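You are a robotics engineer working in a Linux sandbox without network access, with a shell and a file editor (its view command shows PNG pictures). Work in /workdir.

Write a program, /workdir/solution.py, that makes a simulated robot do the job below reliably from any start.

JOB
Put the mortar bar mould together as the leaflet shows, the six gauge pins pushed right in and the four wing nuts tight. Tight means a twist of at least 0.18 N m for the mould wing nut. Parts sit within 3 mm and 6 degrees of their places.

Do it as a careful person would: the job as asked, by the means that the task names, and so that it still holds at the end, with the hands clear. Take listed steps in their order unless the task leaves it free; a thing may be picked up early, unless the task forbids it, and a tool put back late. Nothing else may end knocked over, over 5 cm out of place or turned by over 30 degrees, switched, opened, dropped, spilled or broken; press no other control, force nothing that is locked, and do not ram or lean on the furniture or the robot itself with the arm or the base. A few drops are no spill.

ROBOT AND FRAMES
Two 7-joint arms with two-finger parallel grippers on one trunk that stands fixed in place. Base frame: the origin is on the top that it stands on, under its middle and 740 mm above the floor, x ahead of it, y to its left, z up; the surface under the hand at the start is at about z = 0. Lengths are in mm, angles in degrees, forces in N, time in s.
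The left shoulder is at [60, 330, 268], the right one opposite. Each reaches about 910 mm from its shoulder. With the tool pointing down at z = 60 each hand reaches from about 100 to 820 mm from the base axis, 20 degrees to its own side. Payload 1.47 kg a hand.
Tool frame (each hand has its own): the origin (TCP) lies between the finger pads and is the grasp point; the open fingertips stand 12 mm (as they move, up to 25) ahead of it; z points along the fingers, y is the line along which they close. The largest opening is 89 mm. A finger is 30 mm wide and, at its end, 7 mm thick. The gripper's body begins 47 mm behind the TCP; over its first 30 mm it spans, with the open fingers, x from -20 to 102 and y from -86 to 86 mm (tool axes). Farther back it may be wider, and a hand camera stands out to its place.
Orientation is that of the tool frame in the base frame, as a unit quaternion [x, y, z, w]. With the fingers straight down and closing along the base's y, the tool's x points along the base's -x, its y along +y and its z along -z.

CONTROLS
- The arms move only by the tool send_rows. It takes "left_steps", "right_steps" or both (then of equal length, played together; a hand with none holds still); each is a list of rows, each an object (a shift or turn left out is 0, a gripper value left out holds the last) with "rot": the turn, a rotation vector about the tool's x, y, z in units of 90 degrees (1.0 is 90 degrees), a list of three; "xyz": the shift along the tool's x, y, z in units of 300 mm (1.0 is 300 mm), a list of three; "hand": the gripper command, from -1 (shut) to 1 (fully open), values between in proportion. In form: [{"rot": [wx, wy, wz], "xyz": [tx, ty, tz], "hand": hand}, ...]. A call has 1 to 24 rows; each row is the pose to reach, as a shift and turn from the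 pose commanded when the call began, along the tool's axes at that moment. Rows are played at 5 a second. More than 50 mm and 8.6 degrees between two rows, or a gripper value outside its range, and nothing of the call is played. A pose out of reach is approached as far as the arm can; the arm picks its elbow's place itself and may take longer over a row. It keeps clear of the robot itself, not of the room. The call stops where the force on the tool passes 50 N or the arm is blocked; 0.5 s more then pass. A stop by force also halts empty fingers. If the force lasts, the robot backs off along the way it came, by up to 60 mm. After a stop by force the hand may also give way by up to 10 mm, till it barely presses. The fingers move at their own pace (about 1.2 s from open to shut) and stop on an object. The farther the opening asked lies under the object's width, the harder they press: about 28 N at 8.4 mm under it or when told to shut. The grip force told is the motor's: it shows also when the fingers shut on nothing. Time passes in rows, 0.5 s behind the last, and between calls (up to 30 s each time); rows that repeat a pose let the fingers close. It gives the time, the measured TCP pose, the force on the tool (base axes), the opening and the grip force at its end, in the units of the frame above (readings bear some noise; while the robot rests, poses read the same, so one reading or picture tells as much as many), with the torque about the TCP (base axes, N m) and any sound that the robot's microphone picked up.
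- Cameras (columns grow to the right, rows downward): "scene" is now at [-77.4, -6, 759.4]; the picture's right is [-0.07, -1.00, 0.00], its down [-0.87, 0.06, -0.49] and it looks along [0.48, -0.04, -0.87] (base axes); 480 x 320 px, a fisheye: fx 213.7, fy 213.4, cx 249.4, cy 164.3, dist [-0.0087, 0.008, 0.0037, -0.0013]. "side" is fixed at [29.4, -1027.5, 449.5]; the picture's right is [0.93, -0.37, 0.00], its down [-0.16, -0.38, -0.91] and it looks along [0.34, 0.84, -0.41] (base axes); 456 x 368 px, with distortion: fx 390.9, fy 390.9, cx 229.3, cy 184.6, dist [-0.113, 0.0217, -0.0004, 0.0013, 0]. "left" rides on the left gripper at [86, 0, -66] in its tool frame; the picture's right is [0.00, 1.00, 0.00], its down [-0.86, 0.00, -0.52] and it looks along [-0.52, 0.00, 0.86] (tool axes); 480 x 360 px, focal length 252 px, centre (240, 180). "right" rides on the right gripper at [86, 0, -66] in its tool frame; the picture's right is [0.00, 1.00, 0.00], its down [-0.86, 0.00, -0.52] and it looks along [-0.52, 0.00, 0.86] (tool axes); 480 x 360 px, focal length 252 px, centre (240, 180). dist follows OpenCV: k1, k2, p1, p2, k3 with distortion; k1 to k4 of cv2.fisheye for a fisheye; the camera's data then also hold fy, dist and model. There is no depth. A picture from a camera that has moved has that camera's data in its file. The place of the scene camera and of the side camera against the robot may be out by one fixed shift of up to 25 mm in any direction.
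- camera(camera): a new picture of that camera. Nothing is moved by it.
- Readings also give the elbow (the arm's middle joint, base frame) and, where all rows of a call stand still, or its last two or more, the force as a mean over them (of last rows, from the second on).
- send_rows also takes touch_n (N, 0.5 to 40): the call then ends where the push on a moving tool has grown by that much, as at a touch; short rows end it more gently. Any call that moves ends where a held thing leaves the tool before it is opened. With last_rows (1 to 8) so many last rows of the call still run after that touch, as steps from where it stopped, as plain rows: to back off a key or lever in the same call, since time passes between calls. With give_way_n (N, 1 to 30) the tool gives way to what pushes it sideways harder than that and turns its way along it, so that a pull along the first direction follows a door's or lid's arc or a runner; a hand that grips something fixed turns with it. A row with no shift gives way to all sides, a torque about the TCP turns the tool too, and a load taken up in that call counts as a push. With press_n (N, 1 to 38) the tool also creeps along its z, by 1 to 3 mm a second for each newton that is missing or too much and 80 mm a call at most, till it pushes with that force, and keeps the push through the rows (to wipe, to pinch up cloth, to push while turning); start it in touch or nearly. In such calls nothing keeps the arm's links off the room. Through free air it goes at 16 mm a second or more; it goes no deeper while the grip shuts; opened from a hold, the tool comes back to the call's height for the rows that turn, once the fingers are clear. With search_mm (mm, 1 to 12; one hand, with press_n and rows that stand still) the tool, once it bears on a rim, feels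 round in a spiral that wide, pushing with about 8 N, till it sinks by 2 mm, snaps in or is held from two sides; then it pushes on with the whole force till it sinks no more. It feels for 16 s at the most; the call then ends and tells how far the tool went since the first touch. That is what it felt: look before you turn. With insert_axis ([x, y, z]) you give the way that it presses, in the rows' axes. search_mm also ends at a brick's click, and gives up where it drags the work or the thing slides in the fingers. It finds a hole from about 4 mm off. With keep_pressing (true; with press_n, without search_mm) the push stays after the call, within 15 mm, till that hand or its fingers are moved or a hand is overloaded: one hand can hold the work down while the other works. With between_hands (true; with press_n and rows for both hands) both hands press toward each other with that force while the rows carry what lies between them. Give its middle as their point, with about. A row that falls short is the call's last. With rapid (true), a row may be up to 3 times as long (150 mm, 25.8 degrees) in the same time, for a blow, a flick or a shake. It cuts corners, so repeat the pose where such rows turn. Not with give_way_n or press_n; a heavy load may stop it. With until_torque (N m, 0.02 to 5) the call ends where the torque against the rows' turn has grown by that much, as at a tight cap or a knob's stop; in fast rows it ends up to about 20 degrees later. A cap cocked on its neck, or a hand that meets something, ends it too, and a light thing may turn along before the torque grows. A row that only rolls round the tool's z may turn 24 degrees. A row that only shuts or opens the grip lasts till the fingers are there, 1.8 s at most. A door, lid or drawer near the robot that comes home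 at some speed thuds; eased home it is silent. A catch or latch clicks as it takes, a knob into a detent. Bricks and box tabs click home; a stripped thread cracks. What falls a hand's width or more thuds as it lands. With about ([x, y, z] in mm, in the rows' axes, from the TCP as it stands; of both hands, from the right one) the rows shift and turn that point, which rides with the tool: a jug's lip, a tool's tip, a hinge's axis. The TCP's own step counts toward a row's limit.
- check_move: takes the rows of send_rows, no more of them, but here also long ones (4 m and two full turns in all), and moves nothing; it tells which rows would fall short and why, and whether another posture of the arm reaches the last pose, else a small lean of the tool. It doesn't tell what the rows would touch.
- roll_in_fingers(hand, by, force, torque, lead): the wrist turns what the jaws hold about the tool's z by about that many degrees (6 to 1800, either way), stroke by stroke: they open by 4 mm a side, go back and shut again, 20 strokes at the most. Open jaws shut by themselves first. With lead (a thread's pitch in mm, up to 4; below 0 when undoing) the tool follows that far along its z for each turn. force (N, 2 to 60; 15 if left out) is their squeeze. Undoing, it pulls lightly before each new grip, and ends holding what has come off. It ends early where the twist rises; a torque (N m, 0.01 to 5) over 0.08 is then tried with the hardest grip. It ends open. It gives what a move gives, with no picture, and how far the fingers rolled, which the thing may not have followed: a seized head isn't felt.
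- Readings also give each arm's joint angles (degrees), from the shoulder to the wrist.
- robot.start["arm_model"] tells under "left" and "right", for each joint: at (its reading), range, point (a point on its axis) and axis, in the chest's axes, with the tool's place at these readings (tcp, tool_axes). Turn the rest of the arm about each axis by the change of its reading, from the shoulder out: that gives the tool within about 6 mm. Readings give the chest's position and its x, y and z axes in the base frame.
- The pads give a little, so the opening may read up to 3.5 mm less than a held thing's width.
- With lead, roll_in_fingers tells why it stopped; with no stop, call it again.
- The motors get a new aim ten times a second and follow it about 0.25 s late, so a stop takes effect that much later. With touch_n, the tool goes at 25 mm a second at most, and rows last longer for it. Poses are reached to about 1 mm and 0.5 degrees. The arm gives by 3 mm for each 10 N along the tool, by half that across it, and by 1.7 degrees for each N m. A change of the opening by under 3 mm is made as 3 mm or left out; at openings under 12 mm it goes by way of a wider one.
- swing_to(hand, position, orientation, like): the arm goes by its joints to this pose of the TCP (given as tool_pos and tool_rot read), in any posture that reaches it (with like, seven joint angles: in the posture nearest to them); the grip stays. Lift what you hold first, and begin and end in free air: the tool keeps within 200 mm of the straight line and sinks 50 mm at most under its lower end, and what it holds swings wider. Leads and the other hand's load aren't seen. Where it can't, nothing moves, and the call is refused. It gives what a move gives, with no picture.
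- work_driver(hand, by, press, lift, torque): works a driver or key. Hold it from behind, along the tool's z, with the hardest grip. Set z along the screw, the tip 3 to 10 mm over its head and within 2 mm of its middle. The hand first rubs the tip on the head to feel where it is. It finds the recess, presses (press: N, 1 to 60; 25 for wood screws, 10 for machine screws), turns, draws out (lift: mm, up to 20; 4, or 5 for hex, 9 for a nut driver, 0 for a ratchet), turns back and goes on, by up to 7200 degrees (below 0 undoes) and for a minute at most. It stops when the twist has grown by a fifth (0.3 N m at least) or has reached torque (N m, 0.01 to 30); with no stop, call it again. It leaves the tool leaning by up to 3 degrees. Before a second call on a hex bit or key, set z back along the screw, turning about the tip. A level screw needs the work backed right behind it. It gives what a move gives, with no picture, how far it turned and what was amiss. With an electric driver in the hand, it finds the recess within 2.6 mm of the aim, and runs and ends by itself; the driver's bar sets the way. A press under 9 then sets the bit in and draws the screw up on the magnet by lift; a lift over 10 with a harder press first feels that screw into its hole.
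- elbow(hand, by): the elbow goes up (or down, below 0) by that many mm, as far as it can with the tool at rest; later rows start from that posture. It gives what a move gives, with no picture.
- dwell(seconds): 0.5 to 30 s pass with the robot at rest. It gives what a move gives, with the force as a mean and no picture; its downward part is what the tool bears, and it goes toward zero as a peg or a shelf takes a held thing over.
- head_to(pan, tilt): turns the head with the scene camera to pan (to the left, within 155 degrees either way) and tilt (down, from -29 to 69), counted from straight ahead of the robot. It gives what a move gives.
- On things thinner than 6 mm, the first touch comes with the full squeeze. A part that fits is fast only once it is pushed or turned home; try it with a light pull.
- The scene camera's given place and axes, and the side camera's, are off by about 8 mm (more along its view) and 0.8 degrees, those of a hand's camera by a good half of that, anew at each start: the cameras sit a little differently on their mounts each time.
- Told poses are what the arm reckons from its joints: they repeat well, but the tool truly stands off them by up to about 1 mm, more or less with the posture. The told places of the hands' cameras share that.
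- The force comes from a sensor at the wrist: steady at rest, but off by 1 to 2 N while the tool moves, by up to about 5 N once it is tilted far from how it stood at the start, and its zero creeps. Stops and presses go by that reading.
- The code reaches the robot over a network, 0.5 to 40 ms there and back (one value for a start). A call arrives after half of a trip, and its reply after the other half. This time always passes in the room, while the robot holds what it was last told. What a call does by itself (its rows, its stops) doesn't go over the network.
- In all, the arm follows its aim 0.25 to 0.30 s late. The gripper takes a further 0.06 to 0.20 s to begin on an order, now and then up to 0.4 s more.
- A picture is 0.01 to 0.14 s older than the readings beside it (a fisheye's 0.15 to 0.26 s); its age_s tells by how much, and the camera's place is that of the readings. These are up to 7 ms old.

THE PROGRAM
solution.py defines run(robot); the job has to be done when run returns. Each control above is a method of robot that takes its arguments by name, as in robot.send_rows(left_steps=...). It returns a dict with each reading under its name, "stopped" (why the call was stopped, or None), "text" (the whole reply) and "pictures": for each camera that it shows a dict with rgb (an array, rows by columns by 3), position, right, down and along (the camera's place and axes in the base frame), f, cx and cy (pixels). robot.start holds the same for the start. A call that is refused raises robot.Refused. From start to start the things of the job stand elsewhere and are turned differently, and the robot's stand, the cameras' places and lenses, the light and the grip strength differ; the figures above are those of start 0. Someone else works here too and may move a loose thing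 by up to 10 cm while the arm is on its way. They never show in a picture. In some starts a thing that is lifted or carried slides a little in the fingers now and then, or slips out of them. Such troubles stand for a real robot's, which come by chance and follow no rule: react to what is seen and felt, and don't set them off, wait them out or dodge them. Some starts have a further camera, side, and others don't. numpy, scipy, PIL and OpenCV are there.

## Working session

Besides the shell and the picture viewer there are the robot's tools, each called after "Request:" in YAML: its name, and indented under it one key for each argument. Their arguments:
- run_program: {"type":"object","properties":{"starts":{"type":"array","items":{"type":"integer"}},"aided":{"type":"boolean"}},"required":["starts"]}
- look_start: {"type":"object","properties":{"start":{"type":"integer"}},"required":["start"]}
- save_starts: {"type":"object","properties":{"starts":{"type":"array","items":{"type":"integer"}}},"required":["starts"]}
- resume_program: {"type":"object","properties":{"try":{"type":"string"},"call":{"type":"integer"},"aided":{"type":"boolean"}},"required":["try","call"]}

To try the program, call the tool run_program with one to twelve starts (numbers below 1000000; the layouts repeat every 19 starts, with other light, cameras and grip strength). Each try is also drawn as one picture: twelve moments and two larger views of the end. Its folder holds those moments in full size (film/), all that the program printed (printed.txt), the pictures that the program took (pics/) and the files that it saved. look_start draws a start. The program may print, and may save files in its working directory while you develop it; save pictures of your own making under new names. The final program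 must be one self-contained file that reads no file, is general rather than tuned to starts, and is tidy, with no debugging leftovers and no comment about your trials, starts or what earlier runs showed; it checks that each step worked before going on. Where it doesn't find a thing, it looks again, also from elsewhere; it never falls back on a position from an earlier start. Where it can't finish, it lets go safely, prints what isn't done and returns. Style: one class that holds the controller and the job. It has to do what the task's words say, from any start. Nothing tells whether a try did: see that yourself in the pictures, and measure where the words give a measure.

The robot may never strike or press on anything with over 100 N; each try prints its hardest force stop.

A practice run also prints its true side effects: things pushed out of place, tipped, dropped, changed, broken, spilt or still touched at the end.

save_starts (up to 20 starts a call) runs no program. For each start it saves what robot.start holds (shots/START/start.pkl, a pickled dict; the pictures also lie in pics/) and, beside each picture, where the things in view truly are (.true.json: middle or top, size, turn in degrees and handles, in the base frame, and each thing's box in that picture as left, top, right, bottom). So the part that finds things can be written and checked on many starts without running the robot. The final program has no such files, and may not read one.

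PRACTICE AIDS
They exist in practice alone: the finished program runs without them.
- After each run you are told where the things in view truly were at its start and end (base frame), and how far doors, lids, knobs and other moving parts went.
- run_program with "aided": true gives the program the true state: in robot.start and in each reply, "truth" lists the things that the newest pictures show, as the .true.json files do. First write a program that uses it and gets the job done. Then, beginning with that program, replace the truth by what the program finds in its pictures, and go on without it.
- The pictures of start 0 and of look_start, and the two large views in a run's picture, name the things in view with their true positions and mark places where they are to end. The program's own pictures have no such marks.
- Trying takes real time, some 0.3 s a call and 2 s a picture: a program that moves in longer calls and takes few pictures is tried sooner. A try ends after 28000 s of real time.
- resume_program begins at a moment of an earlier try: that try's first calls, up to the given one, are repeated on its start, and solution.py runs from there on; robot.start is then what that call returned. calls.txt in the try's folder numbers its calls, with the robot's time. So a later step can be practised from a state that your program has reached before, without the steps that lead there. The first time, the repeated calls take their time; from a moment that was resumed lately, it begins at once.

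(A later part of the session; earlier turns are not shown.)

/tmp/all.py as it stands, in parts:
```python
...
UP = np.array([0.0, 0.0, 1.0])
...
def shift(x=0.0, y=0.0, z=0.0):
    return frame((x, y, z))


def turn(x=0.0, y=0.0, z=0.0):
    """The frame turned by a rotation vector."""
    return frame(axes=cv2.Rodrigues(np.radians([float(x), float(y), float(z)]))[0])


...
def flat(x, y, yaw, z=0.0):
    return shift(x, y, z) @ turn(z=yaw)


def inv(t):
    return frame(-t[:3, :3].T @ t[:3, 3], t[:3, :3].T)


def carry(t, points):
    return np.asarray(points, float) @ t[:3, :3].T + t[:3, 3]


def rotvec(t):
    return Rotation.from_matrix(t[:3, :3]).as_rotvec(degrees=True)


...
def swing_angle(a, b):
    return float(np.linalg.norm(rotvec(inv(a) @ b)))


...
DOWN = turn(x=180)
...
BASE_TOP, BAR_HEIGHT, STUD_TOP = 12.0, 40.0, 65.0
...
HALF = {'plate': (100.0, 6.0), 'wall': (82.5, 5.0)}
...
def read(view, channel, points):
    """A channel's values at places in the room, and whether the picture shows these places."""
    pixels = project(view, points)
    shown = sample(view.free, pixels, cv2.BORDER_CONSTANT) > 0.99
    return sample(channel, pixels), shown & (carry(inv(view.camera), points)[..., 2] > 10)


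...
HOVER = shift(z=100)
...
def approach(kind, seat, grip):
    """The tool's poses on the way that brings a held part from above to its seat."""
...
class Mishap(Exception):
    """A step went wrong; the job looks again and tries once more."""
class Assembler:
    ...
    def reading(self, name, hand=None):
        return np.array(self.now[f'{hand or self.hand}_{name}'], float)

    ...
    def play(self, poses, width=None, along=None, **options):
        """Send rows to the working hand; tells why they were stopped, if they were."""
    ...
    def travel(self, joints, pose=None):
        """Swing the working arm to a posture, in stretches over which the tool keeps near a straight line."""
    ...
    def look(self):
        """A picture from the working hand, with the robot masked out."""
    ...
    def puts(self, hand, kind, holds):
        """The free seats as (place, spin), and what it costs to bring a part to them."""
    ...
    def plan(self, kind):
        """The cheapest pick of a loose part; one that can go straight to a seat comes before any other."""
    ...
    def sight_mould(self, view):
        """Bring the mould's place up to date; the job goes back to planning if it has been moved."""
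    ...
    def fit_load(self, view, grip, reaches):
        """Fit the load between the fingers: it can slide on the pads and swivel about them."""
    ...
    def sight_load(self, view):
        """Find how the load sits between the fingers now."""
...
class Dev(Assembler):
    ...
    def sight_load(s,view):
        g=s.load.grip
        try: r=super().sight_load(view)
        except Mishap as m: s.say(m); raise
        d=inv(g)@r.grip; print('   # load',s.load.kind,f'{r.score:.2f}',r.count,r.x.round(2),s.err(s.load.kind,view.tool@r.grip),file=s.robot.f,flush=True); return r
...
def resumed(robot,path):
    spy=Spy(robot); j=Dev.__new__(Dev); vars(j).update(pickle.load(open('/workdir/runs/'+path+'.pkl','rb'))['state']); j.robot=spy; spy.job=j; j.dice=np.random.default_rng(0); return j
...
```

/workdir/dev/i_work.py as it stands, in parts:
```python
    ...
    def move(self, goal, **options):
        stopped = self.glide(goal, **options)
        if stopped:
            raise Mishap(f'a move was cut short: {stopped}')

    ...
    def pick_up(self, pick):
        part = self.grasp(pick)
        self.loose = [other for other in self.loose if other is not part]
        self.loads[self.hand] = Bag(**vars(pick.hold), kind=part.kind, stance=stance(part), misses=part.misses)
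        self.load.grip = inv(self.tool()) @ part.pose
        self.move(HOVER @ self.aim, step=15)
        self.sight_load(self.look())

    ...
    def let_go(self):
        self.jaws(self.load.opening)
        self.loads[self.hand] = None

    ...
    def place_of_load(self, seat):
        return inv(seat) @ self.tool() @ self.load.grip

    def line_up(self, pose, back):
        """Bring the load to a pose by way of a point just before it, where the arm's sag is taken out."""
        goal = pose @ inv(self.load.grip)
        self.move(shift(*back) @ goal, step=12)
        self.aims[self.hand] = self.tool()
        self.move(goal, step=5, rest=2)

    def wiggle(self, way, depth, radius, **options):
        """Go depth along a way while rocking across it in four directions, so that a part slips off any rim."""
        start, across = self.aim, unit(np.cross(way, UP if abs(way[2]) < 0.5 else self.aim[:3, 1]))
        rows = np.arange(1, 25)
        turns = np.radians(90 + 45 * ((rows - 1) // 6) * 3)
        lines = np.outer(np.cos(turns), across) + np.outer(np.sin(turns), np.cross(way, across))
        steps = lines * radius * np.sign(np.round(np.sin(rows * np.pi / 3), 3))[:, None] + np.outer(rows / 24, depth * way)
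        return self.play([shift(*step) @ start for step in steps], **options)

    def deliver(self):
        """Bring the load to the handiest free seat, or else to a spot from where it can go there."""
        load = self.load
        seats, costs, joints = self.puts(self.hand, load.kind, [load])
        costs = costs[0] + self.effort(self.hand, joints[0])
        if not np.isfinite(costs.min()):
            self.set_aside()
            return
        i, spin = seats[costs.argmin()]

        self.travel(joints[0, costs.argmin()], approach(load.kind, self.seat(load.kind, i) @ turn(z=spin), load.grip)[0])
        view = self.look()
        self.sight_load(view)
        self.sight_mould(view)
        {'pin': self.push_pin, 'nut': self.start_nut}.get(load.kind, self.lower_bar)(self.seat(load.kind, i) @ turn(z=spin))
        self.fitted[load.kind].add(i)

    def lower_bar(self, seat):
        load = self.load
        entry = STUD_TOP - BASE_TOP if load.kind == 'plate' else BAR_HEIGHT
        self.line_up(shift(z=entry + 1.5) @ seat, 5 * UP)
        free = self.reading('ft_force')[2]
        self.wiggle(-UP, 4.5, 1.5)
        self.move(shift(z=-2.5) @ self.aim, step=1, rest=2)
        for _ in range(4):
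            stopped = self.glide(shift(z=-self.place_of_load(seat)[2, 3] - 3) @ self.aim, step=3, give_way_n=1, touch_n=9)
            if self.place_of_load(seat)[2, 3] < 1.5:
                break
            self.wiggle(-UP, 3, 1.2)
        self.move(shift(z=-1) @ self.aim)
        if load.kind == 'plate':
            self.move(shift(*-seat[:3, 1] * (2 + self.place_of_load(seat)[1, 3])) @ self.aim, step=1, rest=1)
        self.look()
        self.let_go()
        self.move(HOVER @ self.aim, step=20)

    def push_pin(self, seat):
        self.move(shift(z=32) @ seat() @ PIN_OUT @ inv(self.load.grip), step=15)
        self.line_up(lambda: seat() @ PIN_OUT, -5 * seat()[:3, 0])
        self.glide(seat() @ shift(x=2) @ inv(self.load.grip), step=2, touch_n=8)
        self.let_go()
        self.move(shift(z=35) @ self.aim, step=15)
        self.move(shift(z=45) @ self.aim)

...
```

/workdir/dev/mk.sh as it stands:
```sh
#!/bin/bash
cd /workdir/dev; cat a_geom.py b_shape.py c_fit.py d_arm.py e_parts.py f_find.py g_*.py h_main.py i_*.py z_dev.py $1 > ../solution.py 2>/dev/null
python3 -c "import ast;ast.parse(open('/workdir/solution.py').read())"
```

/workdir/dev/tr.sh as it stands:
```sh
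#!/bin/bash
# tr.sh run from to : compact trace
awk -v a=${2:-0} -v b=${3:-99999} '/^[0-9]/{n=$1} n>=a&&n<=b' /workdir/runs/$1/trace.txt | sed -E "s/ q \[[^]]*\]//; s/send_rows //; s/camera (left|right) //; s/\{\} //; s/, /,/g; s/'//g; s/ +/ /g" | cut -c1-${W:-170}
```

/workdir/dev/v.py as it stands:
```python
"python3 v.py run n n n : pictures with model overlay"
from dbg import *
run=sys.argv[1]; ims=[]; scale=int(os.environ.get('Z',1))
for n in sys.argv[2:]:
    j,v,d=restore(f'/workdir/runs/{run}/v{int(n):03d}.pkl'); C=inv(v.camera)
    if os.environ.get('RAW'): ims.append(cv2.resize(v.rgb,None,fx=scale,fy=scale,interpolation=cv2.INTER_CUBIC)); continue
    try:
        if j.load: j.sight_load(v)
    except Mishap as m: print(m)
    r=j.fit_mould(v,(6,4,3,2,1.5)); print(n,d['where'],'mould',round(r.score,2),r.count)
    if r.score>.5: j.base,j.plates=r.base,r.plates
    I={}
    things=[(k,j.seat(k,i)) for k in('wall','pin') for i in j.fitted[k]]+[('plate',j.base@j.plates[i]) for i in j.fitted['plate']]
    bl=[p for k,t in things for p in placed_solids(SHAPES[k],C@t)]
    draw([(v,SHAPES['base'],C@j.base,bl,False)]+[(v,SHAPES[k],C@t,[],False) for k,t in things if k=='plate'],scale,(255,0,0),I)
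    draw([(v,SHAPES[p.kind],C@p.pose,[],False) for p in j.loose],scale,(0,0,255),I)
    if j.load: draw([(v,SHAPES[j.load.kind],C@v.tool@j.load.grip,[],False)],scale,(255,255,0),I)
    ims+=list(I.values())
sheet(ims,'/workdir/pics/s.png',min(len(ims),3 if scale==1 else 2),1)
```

```bash
cd /workdir; cat runs/020_start0/printed.txt | head -26
```

```text
0 0 0
   above [-0.2 -0.6 53.4] [0.2 0.3 0.3] F [ 0.35  0.35 -6.6 ] T [-0.06  0.05 -0.01] pitch 0.4 [[65.0, 107.0]] 
   in [-0.7 -0.9 50.2] [0.1 0.4 0.2] F [ 0.35  0.35 -6.5 ] T [-0.06  0.07 -0.02] pitch 0.4 [[61.0, 104.0]] 
   down [-0.3 -0.7 39.8] [0.2 0.4 0.2] F [ 0.5   0.07 -6.5 ] T [-0.01  0.08 -0.01] pitch 0.8 [[51.0, 93.0]] 
   down [-1.  -0.8 29. ] [0.2 0.4 0.2] F [ 0.5   0.07 -6.5 ] T [ 0.02  0.08 -0.02] pitch -0.4 [[41.0, 82.0]] 
   down [-0.8 -0.9 20. ] [0.2 0.4 0.1] F [ 0.34  0.45 -6.1 ] T [-0.02  0.02 -0.03] pitch -0.1 [[32.0, 73.0]] 
   down [-1.1 -0.6  9.2] [0.1 0.4 0.3] F [ 0.04  0.41 -6.6 ] T [-0.05  0.02 -0.01] pitch -0.4 [[21.0, 62.0]] 
   refit [ 0.2 -0.  -0.   0.  -0.4  0.1] [-0.2 -0.  -0.   0.2]
1 0 0
   above [ 0.9  0.4 52.9] [-0.2  0.   0.2] F [ 0.27  0.24 -6.3 ] T [-0.03  0.07 -0.02] pitch 0.7 [[65.0, 106.0]] 
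   in [ 0.2  0.1 49.4] [-0.3 -0.   0. ] F [-1.25 -0.48 -6.4 ] T [-0.06  0.02 -0.06] pitch 0.8 [[61.0, 101.0]] 
   down [ 0.1  0.3 39.7] [-0.1  0.   0.1] F [-0.64 -0.49 -6.  ] T [-0.04  0.08 -0.04] pitch -0.3 [[52.0, 92.0]] 
   down [ 0.3 -0.1 29.6] [-0.3 -0.   0.1] F [-0.75 -0.41 -6.2 ] T [-0.05  0.07 -0.05] pitch -0.2 [[42.0, 82.0]] 
   down [ 0.3 -0.4 19.7] [-0.1 -0.   0.1] F [-0.57 -0.28 -6.2 ] T [-0.06  0.07 -0.04] pitch -0.1 [[32.0, 72.0]] 
   down [ 0.1 -0.2  9.7] [-0.2  0.   0.1] F [-0.48 -0.17 -6.  ] T [-0.06  0.09 -0.06] pitch 0.0 [[22.0, 62.0]] 
   refit [-0.4  0.1 -0.2  0.  -0.4  0.1] [ 0.5 -0.1  0.   0.2]
0 1 0
   above [ 0.4  0.9 52.8] [-0.1  0.1 -0.1] F [ 0.55  0.38 -6.4 ] T [-0.05  0.08 -0.02] pitch -0.0 [[63.0, 106.0]] 
   in [ 0.7  0.8 48.4] [ 0.1 -0.  -0. ] F [ 0.62 -0.82 -6.6 ] T [-0.12  0.02  0.1 ] pitch -0.1 [[58.0, 102.0]] 
   down [ 0.4  0.8 38.4] [ 0.1  0.  -0.2] F [ 0.83 -0.89 -6.5 ] T [-0.02  0.08  0.07] pitch 0.8 [[49.0, 92.0]] 
   down [ 0.4  0.6 29. ] [ 0.1  0.1 -0.2] F [-0.79 -0.82 -6.2 ] T [-0.06  0.04  0.11] pitch 0.9 [[38.0, 83.0]] 
   down [ 0.8  0.6 19.6] [ 0.   0.1 -0.1] F [-0.72 -0.61 -5.9 ] T [-0.07  0.08  0.09] pitch 0.6 [[29.0, 73.0]] 
   down [0.8 0.7 9. ] [ 0.   0.2 -0.2] F [-0.79 -0.82 -5.9 ] T [-0.08  0.07  0.08] pitch 0.5 [[19.0, 63.0]] 
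   refit [ 0.2 -0.2  0.1 -0.  -0.2 -0.1] [ 0.1  0.2 -0.   0.2]
0 0 0.5
   above [-0.3 -0.  53.5] [0.2 0.2 0.4] F [ 0.37  0.25 -6.2 ] T [-0.04  0.08 -0.01] pitch 0.3 [[64.0, 107.0]] 
```

```bash
cd /workdir/dev; python3 - <<'E'
s=open('i_work.py').read()
a=s.index("    def wiggle"); b=s.index("    def deliver")
s=s[:a]+'''    def wiggle(self, way, depth, radius, **options):
        """Go depth along the z of a frame while weaving across it, so that a part slips off any rim."""
        rows = np.arange(1, 25)
        weave = radius * np.sin(2 * np.pi * rows[:, None] / (8, 6, 12)) * (1, 1, 0.35)
        return self.play([way @ flat(*sway, depth * row / 24) @ inv(way) @ self.aim
                          for row, sway in zip(rows, weave)], **options)

    def wrench(self):
        return np.concatenate([self.reading('ft_force'), self.reading('wrist_torque')])

    def ease(self, free):
        """Shift and turn away from what pushes the load sideways; free is the wrench with nothing touched."""
        x, y, _, _, _, twist = self.wrench() - free
        spot = self.aim[:3, 3]
        step = np.clip((0.25 * x, 0.25 * y, 3 * twist), (-1, -1, -0.5), (1, 1, 0.5))
        self.move(shift(*spot) @ flat(*step) @ shift(*-spot) @ self.aim)

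'''+s[b:]
a=s.index("    def lower_bar"); b=s.index("    def push_pin")
s=s[:a]+'''    def level_bar(self, seat):
        """If the bar has swivelled in the fingers, raise its low end; tells the height of the other above the seat."""
        aim, load = self.aim, self.load
        seen = self.fit_load(self.look(), load.grip, (14, 9, 6, 4, 3, 2, 1.5))
        self.aims[self.hand] = aim
        if seen.score > 0.5 and swing_angle(seen.grip, load.grip) > 1:
            load.grip = seen.grip
        place = self.place_of_load(seat)
        tilt = rotvec(place)[1]
        end = carry(place, (-np.sign(tilt) * HALF[load.kind][0] * 0.92, 0, 0))
        if abs(tilt) > 1:
            self.move(seat @ shift(*end) @ turn(y=-tilt) @ shift(*-end) @ inv(seat) @ self.aim, step=1.2)
        return end[2]

    def sink_bar(self, seat, free, entry):
        way = seat @ DOWN
        for _ in range(14):
            height = self.place_of_load(seat)[2, 3]
            stopped = self.wiggle(way, min(height + 4, 4 if height > entry - 6 else 11), 1.1, touch_n=9)
            height = self.level_bar(seat)
            print('   # height', height, rotvec(self.place_of_load(seat)).round(1), file=self.robot.f)
            if stopped and height < 2:
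                return True
            if height > entry - 2.5:
                return False
            if stopped:
                self.move(shift(z=2.5) @ self.aim, step=1, rest=2)
            self.ease(free)
        return False

    def lower_bar(self, seat):
        load = self.load
        entry = STUD_TOP - BASE_TOP if load.kind == 'plate' else BAR_HEIGHT
        self.line_up(shift(z=entry + 1.5) @ seat, 5 * UP)
        free = self.wrench()
        self.wiggle(seat @ DOWN, 4.5, 1.6)
        if not self.sink_bar(seat, free, entry):
            raise Mishap('not in')
        if load.kind == 'plate':
            self.move(shift(*-seat[:3, 1] * (1.8 + self.place_of_load(seat)[1, 3])) @ self.aim, step=1, rest=1)
        self.let_go()
        self.move(HOVER @ self.aim, step=20)

'''+s[b:]
open('i_work.py','w').write(s)
E
cat > r3.py <<'E'
def run(robot):
    j=resumed(robot,'019_start0/v007'); j.now=robot.start; j.look()
    seat=j.seat('plate',0); free=np.array([-.2,-.3,-6.7,.04,-.02,0])
    print(j.level_bar(seat)); j.move(shift(z=2.5)@j.aim,step=1,rest=2); j.ease(free); print(j.sink_bar(seat,free,53))
    j.move(shift(*-seat[:3, 1] * (1.8 + j.place_of_load(seat)[1, 3])) @ j.aim, step=1, rest=1); j.let_go(); j.move(HOVER@j.aim,step=20); j.fitted['plate'].add(0)
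    j.pick_up(j.plan('wall'))
    load=j.load; seats,costs,joints=j.puts(j.hand,'wall',[load]); k=costs[0].argmin(); i,spin=seats[k]
    S=lambda: j.seat('wall',i)@turn(z=spin)
    j.travel(joints[0,k],approach('wall',S(),load.grip)[0]); v=j.look(); j.sight_load(v); j.sight_mould(v); print(j.robot.calls,j.robot.n,i,spin,load.pitch)
    def where(w):
        m=j.place_of_load(seat); print('  ',w,m[:3,3].round(1),rotvec(m).round(1),'F',seat[:3,:3].T@j.reading('ft_force'),'T',seat[:3,:3].T@j.reading('wrist_torque'),(j.now['stopped'] or '')[:20])
    for dx,dy,yaw in ((0,0,0),(1.5,0,0),(0,1.2,0),(-1.2,-1.2,0),(0,0,.5),(0,-2,0),(0,0,-.8)):
        print(dx,dy,yaw); seat=S()
        j.line_up(seat@flat(dx,dy,yaw,41.5),5*UP); where('above')
        j.wiggle(seat@DOWN,4.5,1.6); where('wiggled')
        j.wiggle(seat@DOWN,4,1.1,touch_n=9); where('deeper')
        print('   level',j.level_bar(seat),j.robot.calls)
        j.wiggle(seat@DOWN,-10,.8)
        j.move(approach('wall',seat,j.load.grip)[0]); v=j.look(); r=j.sight_load(v); m=j.sight_mould(v); print('   refit',r.x.round(1),m.x.round(1))
E
./mk.sh r3.py
```

```text
(no output)
```

Request:
resume_program:
  try: "019_start0"
  call: 111
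  aided: true

```text
start 0: the program crashed; ended at 388 s after 108 calls; force stops 0; side effects: bar wall3 is still touched; picture: runs/021_start0/film.png
truly, at the start (base frame, mm): mould base middle [313.0, -81.0, 33.0], turned 82.0 degrees; end plate middle [260.0, 227.0, 20.0], turned -12.0 degrees; gauge pin middle [326.0, 273.0, 7.0], turned -171.0 degrees; gauge pin middle [471.0, 72.0, 7.0], turned -44.0 degrees; gauge pin middle [408.0, 101.0, 7.0], turned -147.0 degrees; mould wall middle [123.0, 64.0, 20.0], turned 114.0 degrees; mould wall middle [579.0, 220.0, 20.0], turned 80.0 degrees; end plate middle [135.0, -508.0, 20.0], turned 166.0 degrees; gauge pin middle [295.0, -392.0, 7.0], turned 110.0 degrees; gauge pin middle [484.0, -285.0, 7.0], turned -114.0 degrees; gauge pin middle [476.0, -349.0, 7.0], turned 177.0 degrees; mould wall middle [325.0, -512.0, 20.0], turned 71.0 degrees; mould wall middle [258.0, -277.0, 20.0], turned -16.0 degrees; mould wing nut middle [478.0, -64.0, 6.0], turned -139.0 degrees; mould wing nut middle [421.0, 162.0, 11.0], turned -93.0 degrees; mould wing nut middle [489.0, -218.0, 6.0], turned 91.0 degrees
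truly, at the end (base frame, mm): mould base middle [313.0, -81.0, 33.0], turned 82.0 degrees; end plate middle [325.0, 4.0, 32.0], turned -98.0 degrees; gauge pin middle [326.0, 273.0, 7.0], turned -171.0 degrees; gauge pin middle [471.0, 72.0, 7.0], turned -44.0 degrees; gauge pin middle [408.0, 101.0, 7.0], turned -147.0 degrees; mould wall middle [123.0, 64.0, 20.0], turned 114.0 degrees; mould wall middle [579.0, 220.0, 20.0], turned 80.0 degrees; end plate middle [301.0, -167.0, 32.0], turned 82.0 degrees; gauge pin middle [295.0, -392.0, 7.0], turned 110.0 degrees; gauge pin middle [484.0, -285.0, 7.0], turned -114.0 degrees; gauge pin middle [476.0, -349.0, 7.0], turned 177.0 degrees; mould wall middle [325.0, -512.0, 20.0], turned 71.0 degrees; mould wall middle [360.0, -120.0, 108.0], turned 82.0 degrees; mould wing nut middle [478.0, -64.0, 6.0], turned -139.0 degrees; mould wing nut middle [489.0, -218.0, 6.0], turned 91.0 degrees; mould wing nut middle [532.0, -156.0, 6.0], turned 75.0 degrees
03] 
   level 39.21721889068359 71
   refit [ 0.2  0.2 -0.4 -0.   0.5  0. ] [-0.2 -0.1 -0.  -0.1 -0.2 -0.7 -0.  -0.  -0.1 -0. ]
-1.2 -1.2 0
   above [-0.8 -1.6 42.1] [ 0.  -0.1  0.1] F [-0.27  0.47 -5.1 ] T [-0.08 -0.06 -0.02] 
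   wiggled [-2.2 -1.5 38.2] [0.1 0.3 0.3] F [-0.47  1.15 -2.5 ] T [-0.02  0.16 -0.07] 
   deeper [-2.1 -0.9 34.4] [-0.   0.1  0.4] F [-1.    0.67 -1.9 ] T [-0.06  0.22 -0.02] 
   level 37.51162848842351 80
   refit [1.3 0.1 0.  0.  1.1 0.1] [ 0.3  0.2 -0.  -0.3 -0.1 -0.8 -0.  -0.   0.1 -0. ]
0 0 0.5
   above [ 0.4 -0.7 41.6] [-0.2 -0.1  0.8] F [ 0.11  0.62 -4.8 ] T [-0.09 -0.   -0.02] 
   wiggled [-1.   0.1 37.9] [ 0.1 -0.1  0.5] F [-0.18  0.58 -3.4 ] T [-0.06  0.17 -0.02] 
   deeper [ 0.5  0.3 33.1] [ 0.2 -0.2  0.8] F [ 2.73  1.4  -4.2 ] T [-0.12 -0.02 -0.08] 
   level 33.799036670452296 88
   refit [-0.3  0.   1.   0.   1.5 -0. ] [-0.1 -0.3  0.  -0.1  0.1 -0.7 -0.1  0.1  0.  -0. ]
0 -2 0
   above [-0.7 -2.1 41.7] [ 0.4  0.  -0.1] F [ 0.3   0.75 -4.8 ] T [-0.1   0.01 -0.03] 
   wiggled [-1.7 -2.  38.5] [ 0.5  0.1 -0.3] F [-0.65  1.02 -3.1 ] T [-0.06  0.1  -0.06] 
   deeper [-1.4 -1.9 34.4] [ 0.4  0.6 -0.2] F [ 1.13  2.07 -0.9 ] T [-0.09  0.29 -0.11] 
   level 38.19691656939683 97
   refit [ 1.6  0.1 -0.   0.   1.1  0. ] [-0.4  0.3  0.   0.   0.2 -0.2 -0.   0.1 -0.2 -0.1]
0 0 -0.8
   above [ 0.2 -0.4 41.6] [ 0.  -0.1 -0.7] F [ 0.12  0.62 -4.8 ] T [-0.08 -0.   -0.02] 
   wiggled [-0.2 -0.9 39.1] [-0.2 -0.3 -0.2] F [ 2.7  -0.54 -0.2 ] T [-0.15  0.07  0.12] 
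   deeper [-1.   0.  34.2] [-0.1  0.  -0.5] F [ 1.1   0.05 -1.4 ] T [-0.12  0.2   0.02] 
   level 34.23391686746984 105
[108 t=388.2 real=421] the wall is not seen between the fingers
Traceback (most recent call last):
  File "solution.py", line 1834, in run
    j.move(approach('wall',seat,j.load.grip)[0]); v=j.look(); r=j.sight_load(v); m=j.sight_mould(v); print('   refit',r.x.round(1),m.x.round(1))
                                                                ~~~~~~~~~~~~^^^
  File "solution.py", line 1804, in sight_load
    try: r=super().sight_load(view)
           ~~~~~~~~~~~~~~~~~~^^^^^^
  File "solution.py", line 1560, in sight_load
    raise Mishap(f'the {load.kind} is not seen between the fingers')
<run_path>.Mishap: the wall is not seen between the fingers
```

```bash
cd /workdir; cat runs/021_start0/printed.txt | head -22; dev/tr.sh 021_start0 0 32
```

```text
37.508608890485284
True
49 13 0 0 -12
0 0 0
   above [ 0.4  0.6 41. ] [-0.  -0.3 -0.2] F [ 0.11  0.62 -5.  ] T [-0.1  -0.   -0.01] 
   wiggled [ 0.4 -0.  36.4] [-0.  -0.3 -0.2] F [ 1.08  0.25 -5.3 ] T [-0.08 -0.04  0.02] 
   deeper [ 0.6  0.4 32.7] [ 0.2 -0.2  0. ] F [ 0.69 -0.61 -4.6 ] T [-0.05 -0.08 -0.05] 
   level 33.07406364764343 54
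   refit [-0.2 -0.1 -0.3 -0.   0.3 -0.2] [ 0.9  0.2  0.  -0.3 -0.1 -0.6  0.  -0.1 -0.3 -0. ]
1.5 0 0
   above [ 1.1  0.5 41.8] [0.1 0.3 0. ] F [-0.35  0.35 -5.1 ] T [-0.06 -0.07 -0.01] 
   wiggled [ 1.3  0.5 36.9] [-0.   0.1  0.4] F [-0.79 -0.11 -5.4 ] T [-0.13 -0.08 -0.02] 
   deeper [ 0.9  0.  33.3] [-0.2  0.1  0.4] F [-0.06 -0.31 -5.1 ] T [-0.06 -0.03 -0.04] 
   level 33.381208312696444 62
   refit [-0.1 -0.1  0.4 -0.   0.1 -0. ] [-0.4  0.1  0.  -0.6 -0.1 -0.5 -0.  -0.1 -0.2 -0. ]
0 1.2 0
   above [-0.3  1.6 41.7] [-0.1  0.1 -0.1] F [-0.28  0.57 -5.  ] T [-0.09 -0.07 -0.01] 
   wiggled [-1.   1.9 37.7] [-0.1  0.5 -0.3] F [-0.62  0.82 -2.9 ] T [-0.02  0.1  -0.05] 
   deeper [-1.1  2.  34.1] [-0.1  0.4 -0. ] F [-1.03  0.86 -2.6 ] T [-0.09  0.07 -0.03] 
   level 39.21721889068359 71
   refit [ 0.2  0.2 -0.4 -0.   0.5  0. ] [-0.2 -0.1 -0.  -0.1 -0.2 -0.7 -0.  -0.  -0.1 -0. ]
-1.2 -1.2 0
1 v001 [_run_module_as_main,_run_code,run]
2 v002 [_run_code,run,level_bar]
3 right 4 t 174.6 [297.9,-167.7,80.8] F [5.0,7.6,-8.4] T [0.25,-0.08,-0.07] w 12.0 27.8 
4 right 5 t 176.2 [297.8,-167.9,82.0] F [5.6,6.5,-9.8] T [0.25,-0.04,-0.02] w 12.0 27.5 
5 right 1 t 176.9 [297.9,-167.8,82.1] F [3.2,4.2,-8.5] T [0.22,-0.16,-0.11] w 12.0 27.7 
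6 right 24 {touch_n: 9} t 179.5 [298.0,-167.6,80.8] F [0.4,1.8,-2.2] T [0.12,-0.08,-0.29] w 12.0 27.3 stopped in row 10 (right hand): the force on the tool changed by as 
7 v003 [run,sink_bar,level_bar]
 # height 33.276518761455065 [0. 0. 0.1]
8 right 5 t 181.1 [298.0,-167.6,80.8] F [0.5,7.1,-9.2] T [0.3,-0.14,-0.31] w 12.0 27.8 
9 right 1 t 181.9 [298.0,-167.5,80.9] F [0.3,4.1,-8.2] T [0.24,-0.09,-0.09] w 12.0 28.1 
10 right 24 {touch_n: 9} t 184.4 [298.0,-167.6,80.9] F [0.3,3.6,-4.6] T [0.12,-0.07,-0.29] w 12.0 27.6 stopped in row 10 (right hand): the force on the tool changed by as
11 v004 [run,sink_bar,level_bar]
 # height 33.8432234720416 [-0.1 0.2 0.1]
12 right 5 t 186.0 [298.0,-167.6,80.9] F [-0.8,5.4,-6.7] T [0.15,-0.16,-0.32] w 12.0 28.3 
13 right 1 t 186.8 [298.0,-167.6,80.9] F [-1.3,2.1,-5.3] T [0.08,-0.07,-0.06] w 12.0 28.5 
14 right 24 {touch_n: 9} t 189.2 [298.0,-167.5,80.8] F [1.0,1.8,-6.4] T [0.11,-0.21,-0.11] w 12.0 27.6 stopped in row 10 (right hand): the force on the tool changed by as
15 v005 [run,sink_bar,level_bar]
 # height 33.7610898730419 [-0. 0.1 -0.1]
16 right 5 t 190.9 [298.0,-167.6,80.9] F [2.5,3.7,-12.4] T [0.1,-0.07,0.05] w 12.0 28.0 
17 right 1 t 191.6 [298.0,-167.5,80.9] F [2.4,1.0,-11.7] T [0.06,-0.1,0.06] w 12.0 27.7 
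18 right 24 {touch_n: 9} t 197.0 [297.7,-166.9,72.5] F [-0.2,-0.2,-6.6] T [0.01,-0.06,0.0] w 12.0 27.5 
19 v006 [run,sink_bar,level_bar]
20 right 3 t 198.2 [296.9,-167.0,75.4] F [-0.4,-0.2,-6.8] T [0.02,-0.04,0.0] w 12.0 27.8 
 # height 27.949530612627807 [-0. 0.2 -0. ]
21 right 1 t 198.9 [297.0,-167.1,75.3] F [-0.4,-0.3,-6.6] T [0.03,-0.03,0.01] w 12.0 27.9 
22 right 24 {touch_n: 9} t 204.3 [297.3,-167.2,64.3] F [-0.5,-0.2,-6.7] T [0.03,-0.01,-0.06] w 12.0 28.2 
23 v007 [run,sink_bar,level_bar]
 # height 16.727322468078818 [-0.3 0.2 0.2]
24 right 1 t 205.1 [297.5,-167.2,64.4] F [-0.5,-0.3,-6.8] T [0.05,-0.02,-0.05] w 12.0 27.7 
25 right 24 {touch_n: 9} t 210.5 [297.2,-167.0,53.9] F [-0.5,-0.7,-6.9] T [0.04,-0.02,-0.03] w 12.0 27.7 
26 v008 [run,sink_bar,level_bar]
 # height 6.556347203939172 [-0.3 -0.1 0.2]
27 right 1 t 211.3 [296.7,-167.0,53.5] F [-0.7,-0.7,-6.8] T [0.04,-0.06,0.04] w 12.0 28.2 
28 right 24 {touch_n: 9} t 215.4 [296.1,-167.1,48.9] F [0.0,-0.1,-6.7] T [0.04,-0.02,0.03] w 12.0 27.7 stopped in row 18 (right hand): the force on the tool changed by as
29 v009 [run,sink_bar,level_bar]
 # height 1.434453300152189 [-0.4 -0.1 -0.5]
30 right 3 t 216.6 [296.3,-167.2,49.7] F [0.5,2.3,-6.8] T [0.03,0.03,0.13] w 12.0 28.0 
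31 right 1 t 218.0 [296.1,-168.3,48.6] F [-0.3,-0.4,0.3] T [0.04,-0.04,0.01] w 36.0 0.1 
32 right 5 t 219.5 [295.9,-168.8,148.9] F [-0.2,-0.2,0.3] T [0.03,-0.02,0.0] w 36.0 0.0 
```

```bash
cd /workdir/dev; tail -12 ../runs/021_start0/trace.txt | cut -c1-200; grep camera ../runs/021_start0/trace.txt | tail -8; python3 v.py 021_start0 13 14 18 25 26 27
```

```text
100 camera left v025 ['_run_module_as_main', '_run_code', 'run']
   # load wall 0.66 148 [ 1.56  0.06 -0.03  0.05  1.11  0.05] err[-1.   2.2 -0.6] yaw1.0 tilt1
   # mould 0.84 732 [-0.4   0.32  0.01  0.03  0.22 -0.23 -0.04  0.08 -0.21 -0.06] err[ -0.9   0.5 -33. ] yaw0.0 tilt0
101 send_rows left 5 {} t 369.6 [386.7, -98.7, 96.7] F [-1.1, 0.0, -5.0] T [0.03, -0.16, -0.06] w 9.9 27.7 q [61, 35, -3, 89, -14, 74, -35]  
102 send_rows left 4 {} t 371.0 [387.0, -99.5, 91.6] F [-0.6, 0.2, -4.8] T [-0.01, -0.08, -0.02] w 9.9 27.8 q [61, 36, -3, 88, -14, 74, -35]  
103 send_rows left 24 {} t 376.3 [387.3, -100.1, 89.0] F [0.9, 2.6, -0.2] T [-0.09, -0.14, 0.12] w 9.9 28.3 q [61, 36, -3, 88, -14, 74, -34]  
104 send_rows left 24 {'touch_n': 9} t 381.7 [386.3, -100.6, 84.2] F [0.1, 1.1, -1.4] T [-0.21, -0.09, 0.02] w 9.9 27.6 q [61, 37, -2, 89, -14, 73, -34]  
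105 camera left v026 ['_run_code', 'run', 'level_bar']
106 send_rows left 24 {} t 387.1 [386.3, -100.0, 93.2] F [-0.8, 0.4, -5.0] T [-0.02, -0.11, -0.03] w 9.9 28.3 q [61, 36, -2, 88, -14, 75, -34]  
107 send_rows left 2 {} t 388.2 [358.9, -126.6, 125.8] F [-0.7, 0.2, -4.6] T [-0.02, -0.1, -0.03] w 9.9 27.7 q [63, 36, -1, 82, -13, 82, -32]  
108 camera left v027 ['_run_module_as_main', '_run_code', 'run']
   # the wall is not seen between the fingers
79 camera left v020 ['_run_code', 'run', 'level_bar']
83 camera left v021 ['_run_module_as_main', '_run_code', 'run']
88 camera left v022 ['_run_code', 'run', 'level_bar']
91 camera left v023 ['_run_module_as_main', '_run_code', 'run']
96 camera left v024 ['_run_code', 'run', 'level_bar']
100 camera left v025 ['_run_module_as_main', '_run_code', 'run']
105 camera left v026 ['_run_code', 'run', 'level_bar']
108 camera left v027 ['_run_module_as_main', '_run_code', 'run']
13 ['_run_module_as_main', '_run_code', 'run'] mould 0.77 849
14 ['_run_code', 'run', 'level_bar'] mould 0.81 547
18 ['_run_code', 'run', 'level_bar'] mould 0.84 526
25 ['_run_module_as_main', '_run_code', 'run'] mould 0.84 732
26 ['_run_code', 'run', 'level_bar'] mould 0.85 531
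[0 t=388.2 real=1798450857] the wall is not seen between the fingers
the wall is not seen between the fingers
27 ['_run_module_as_main', '_run_code', 'run'] mould 0.83 732
```

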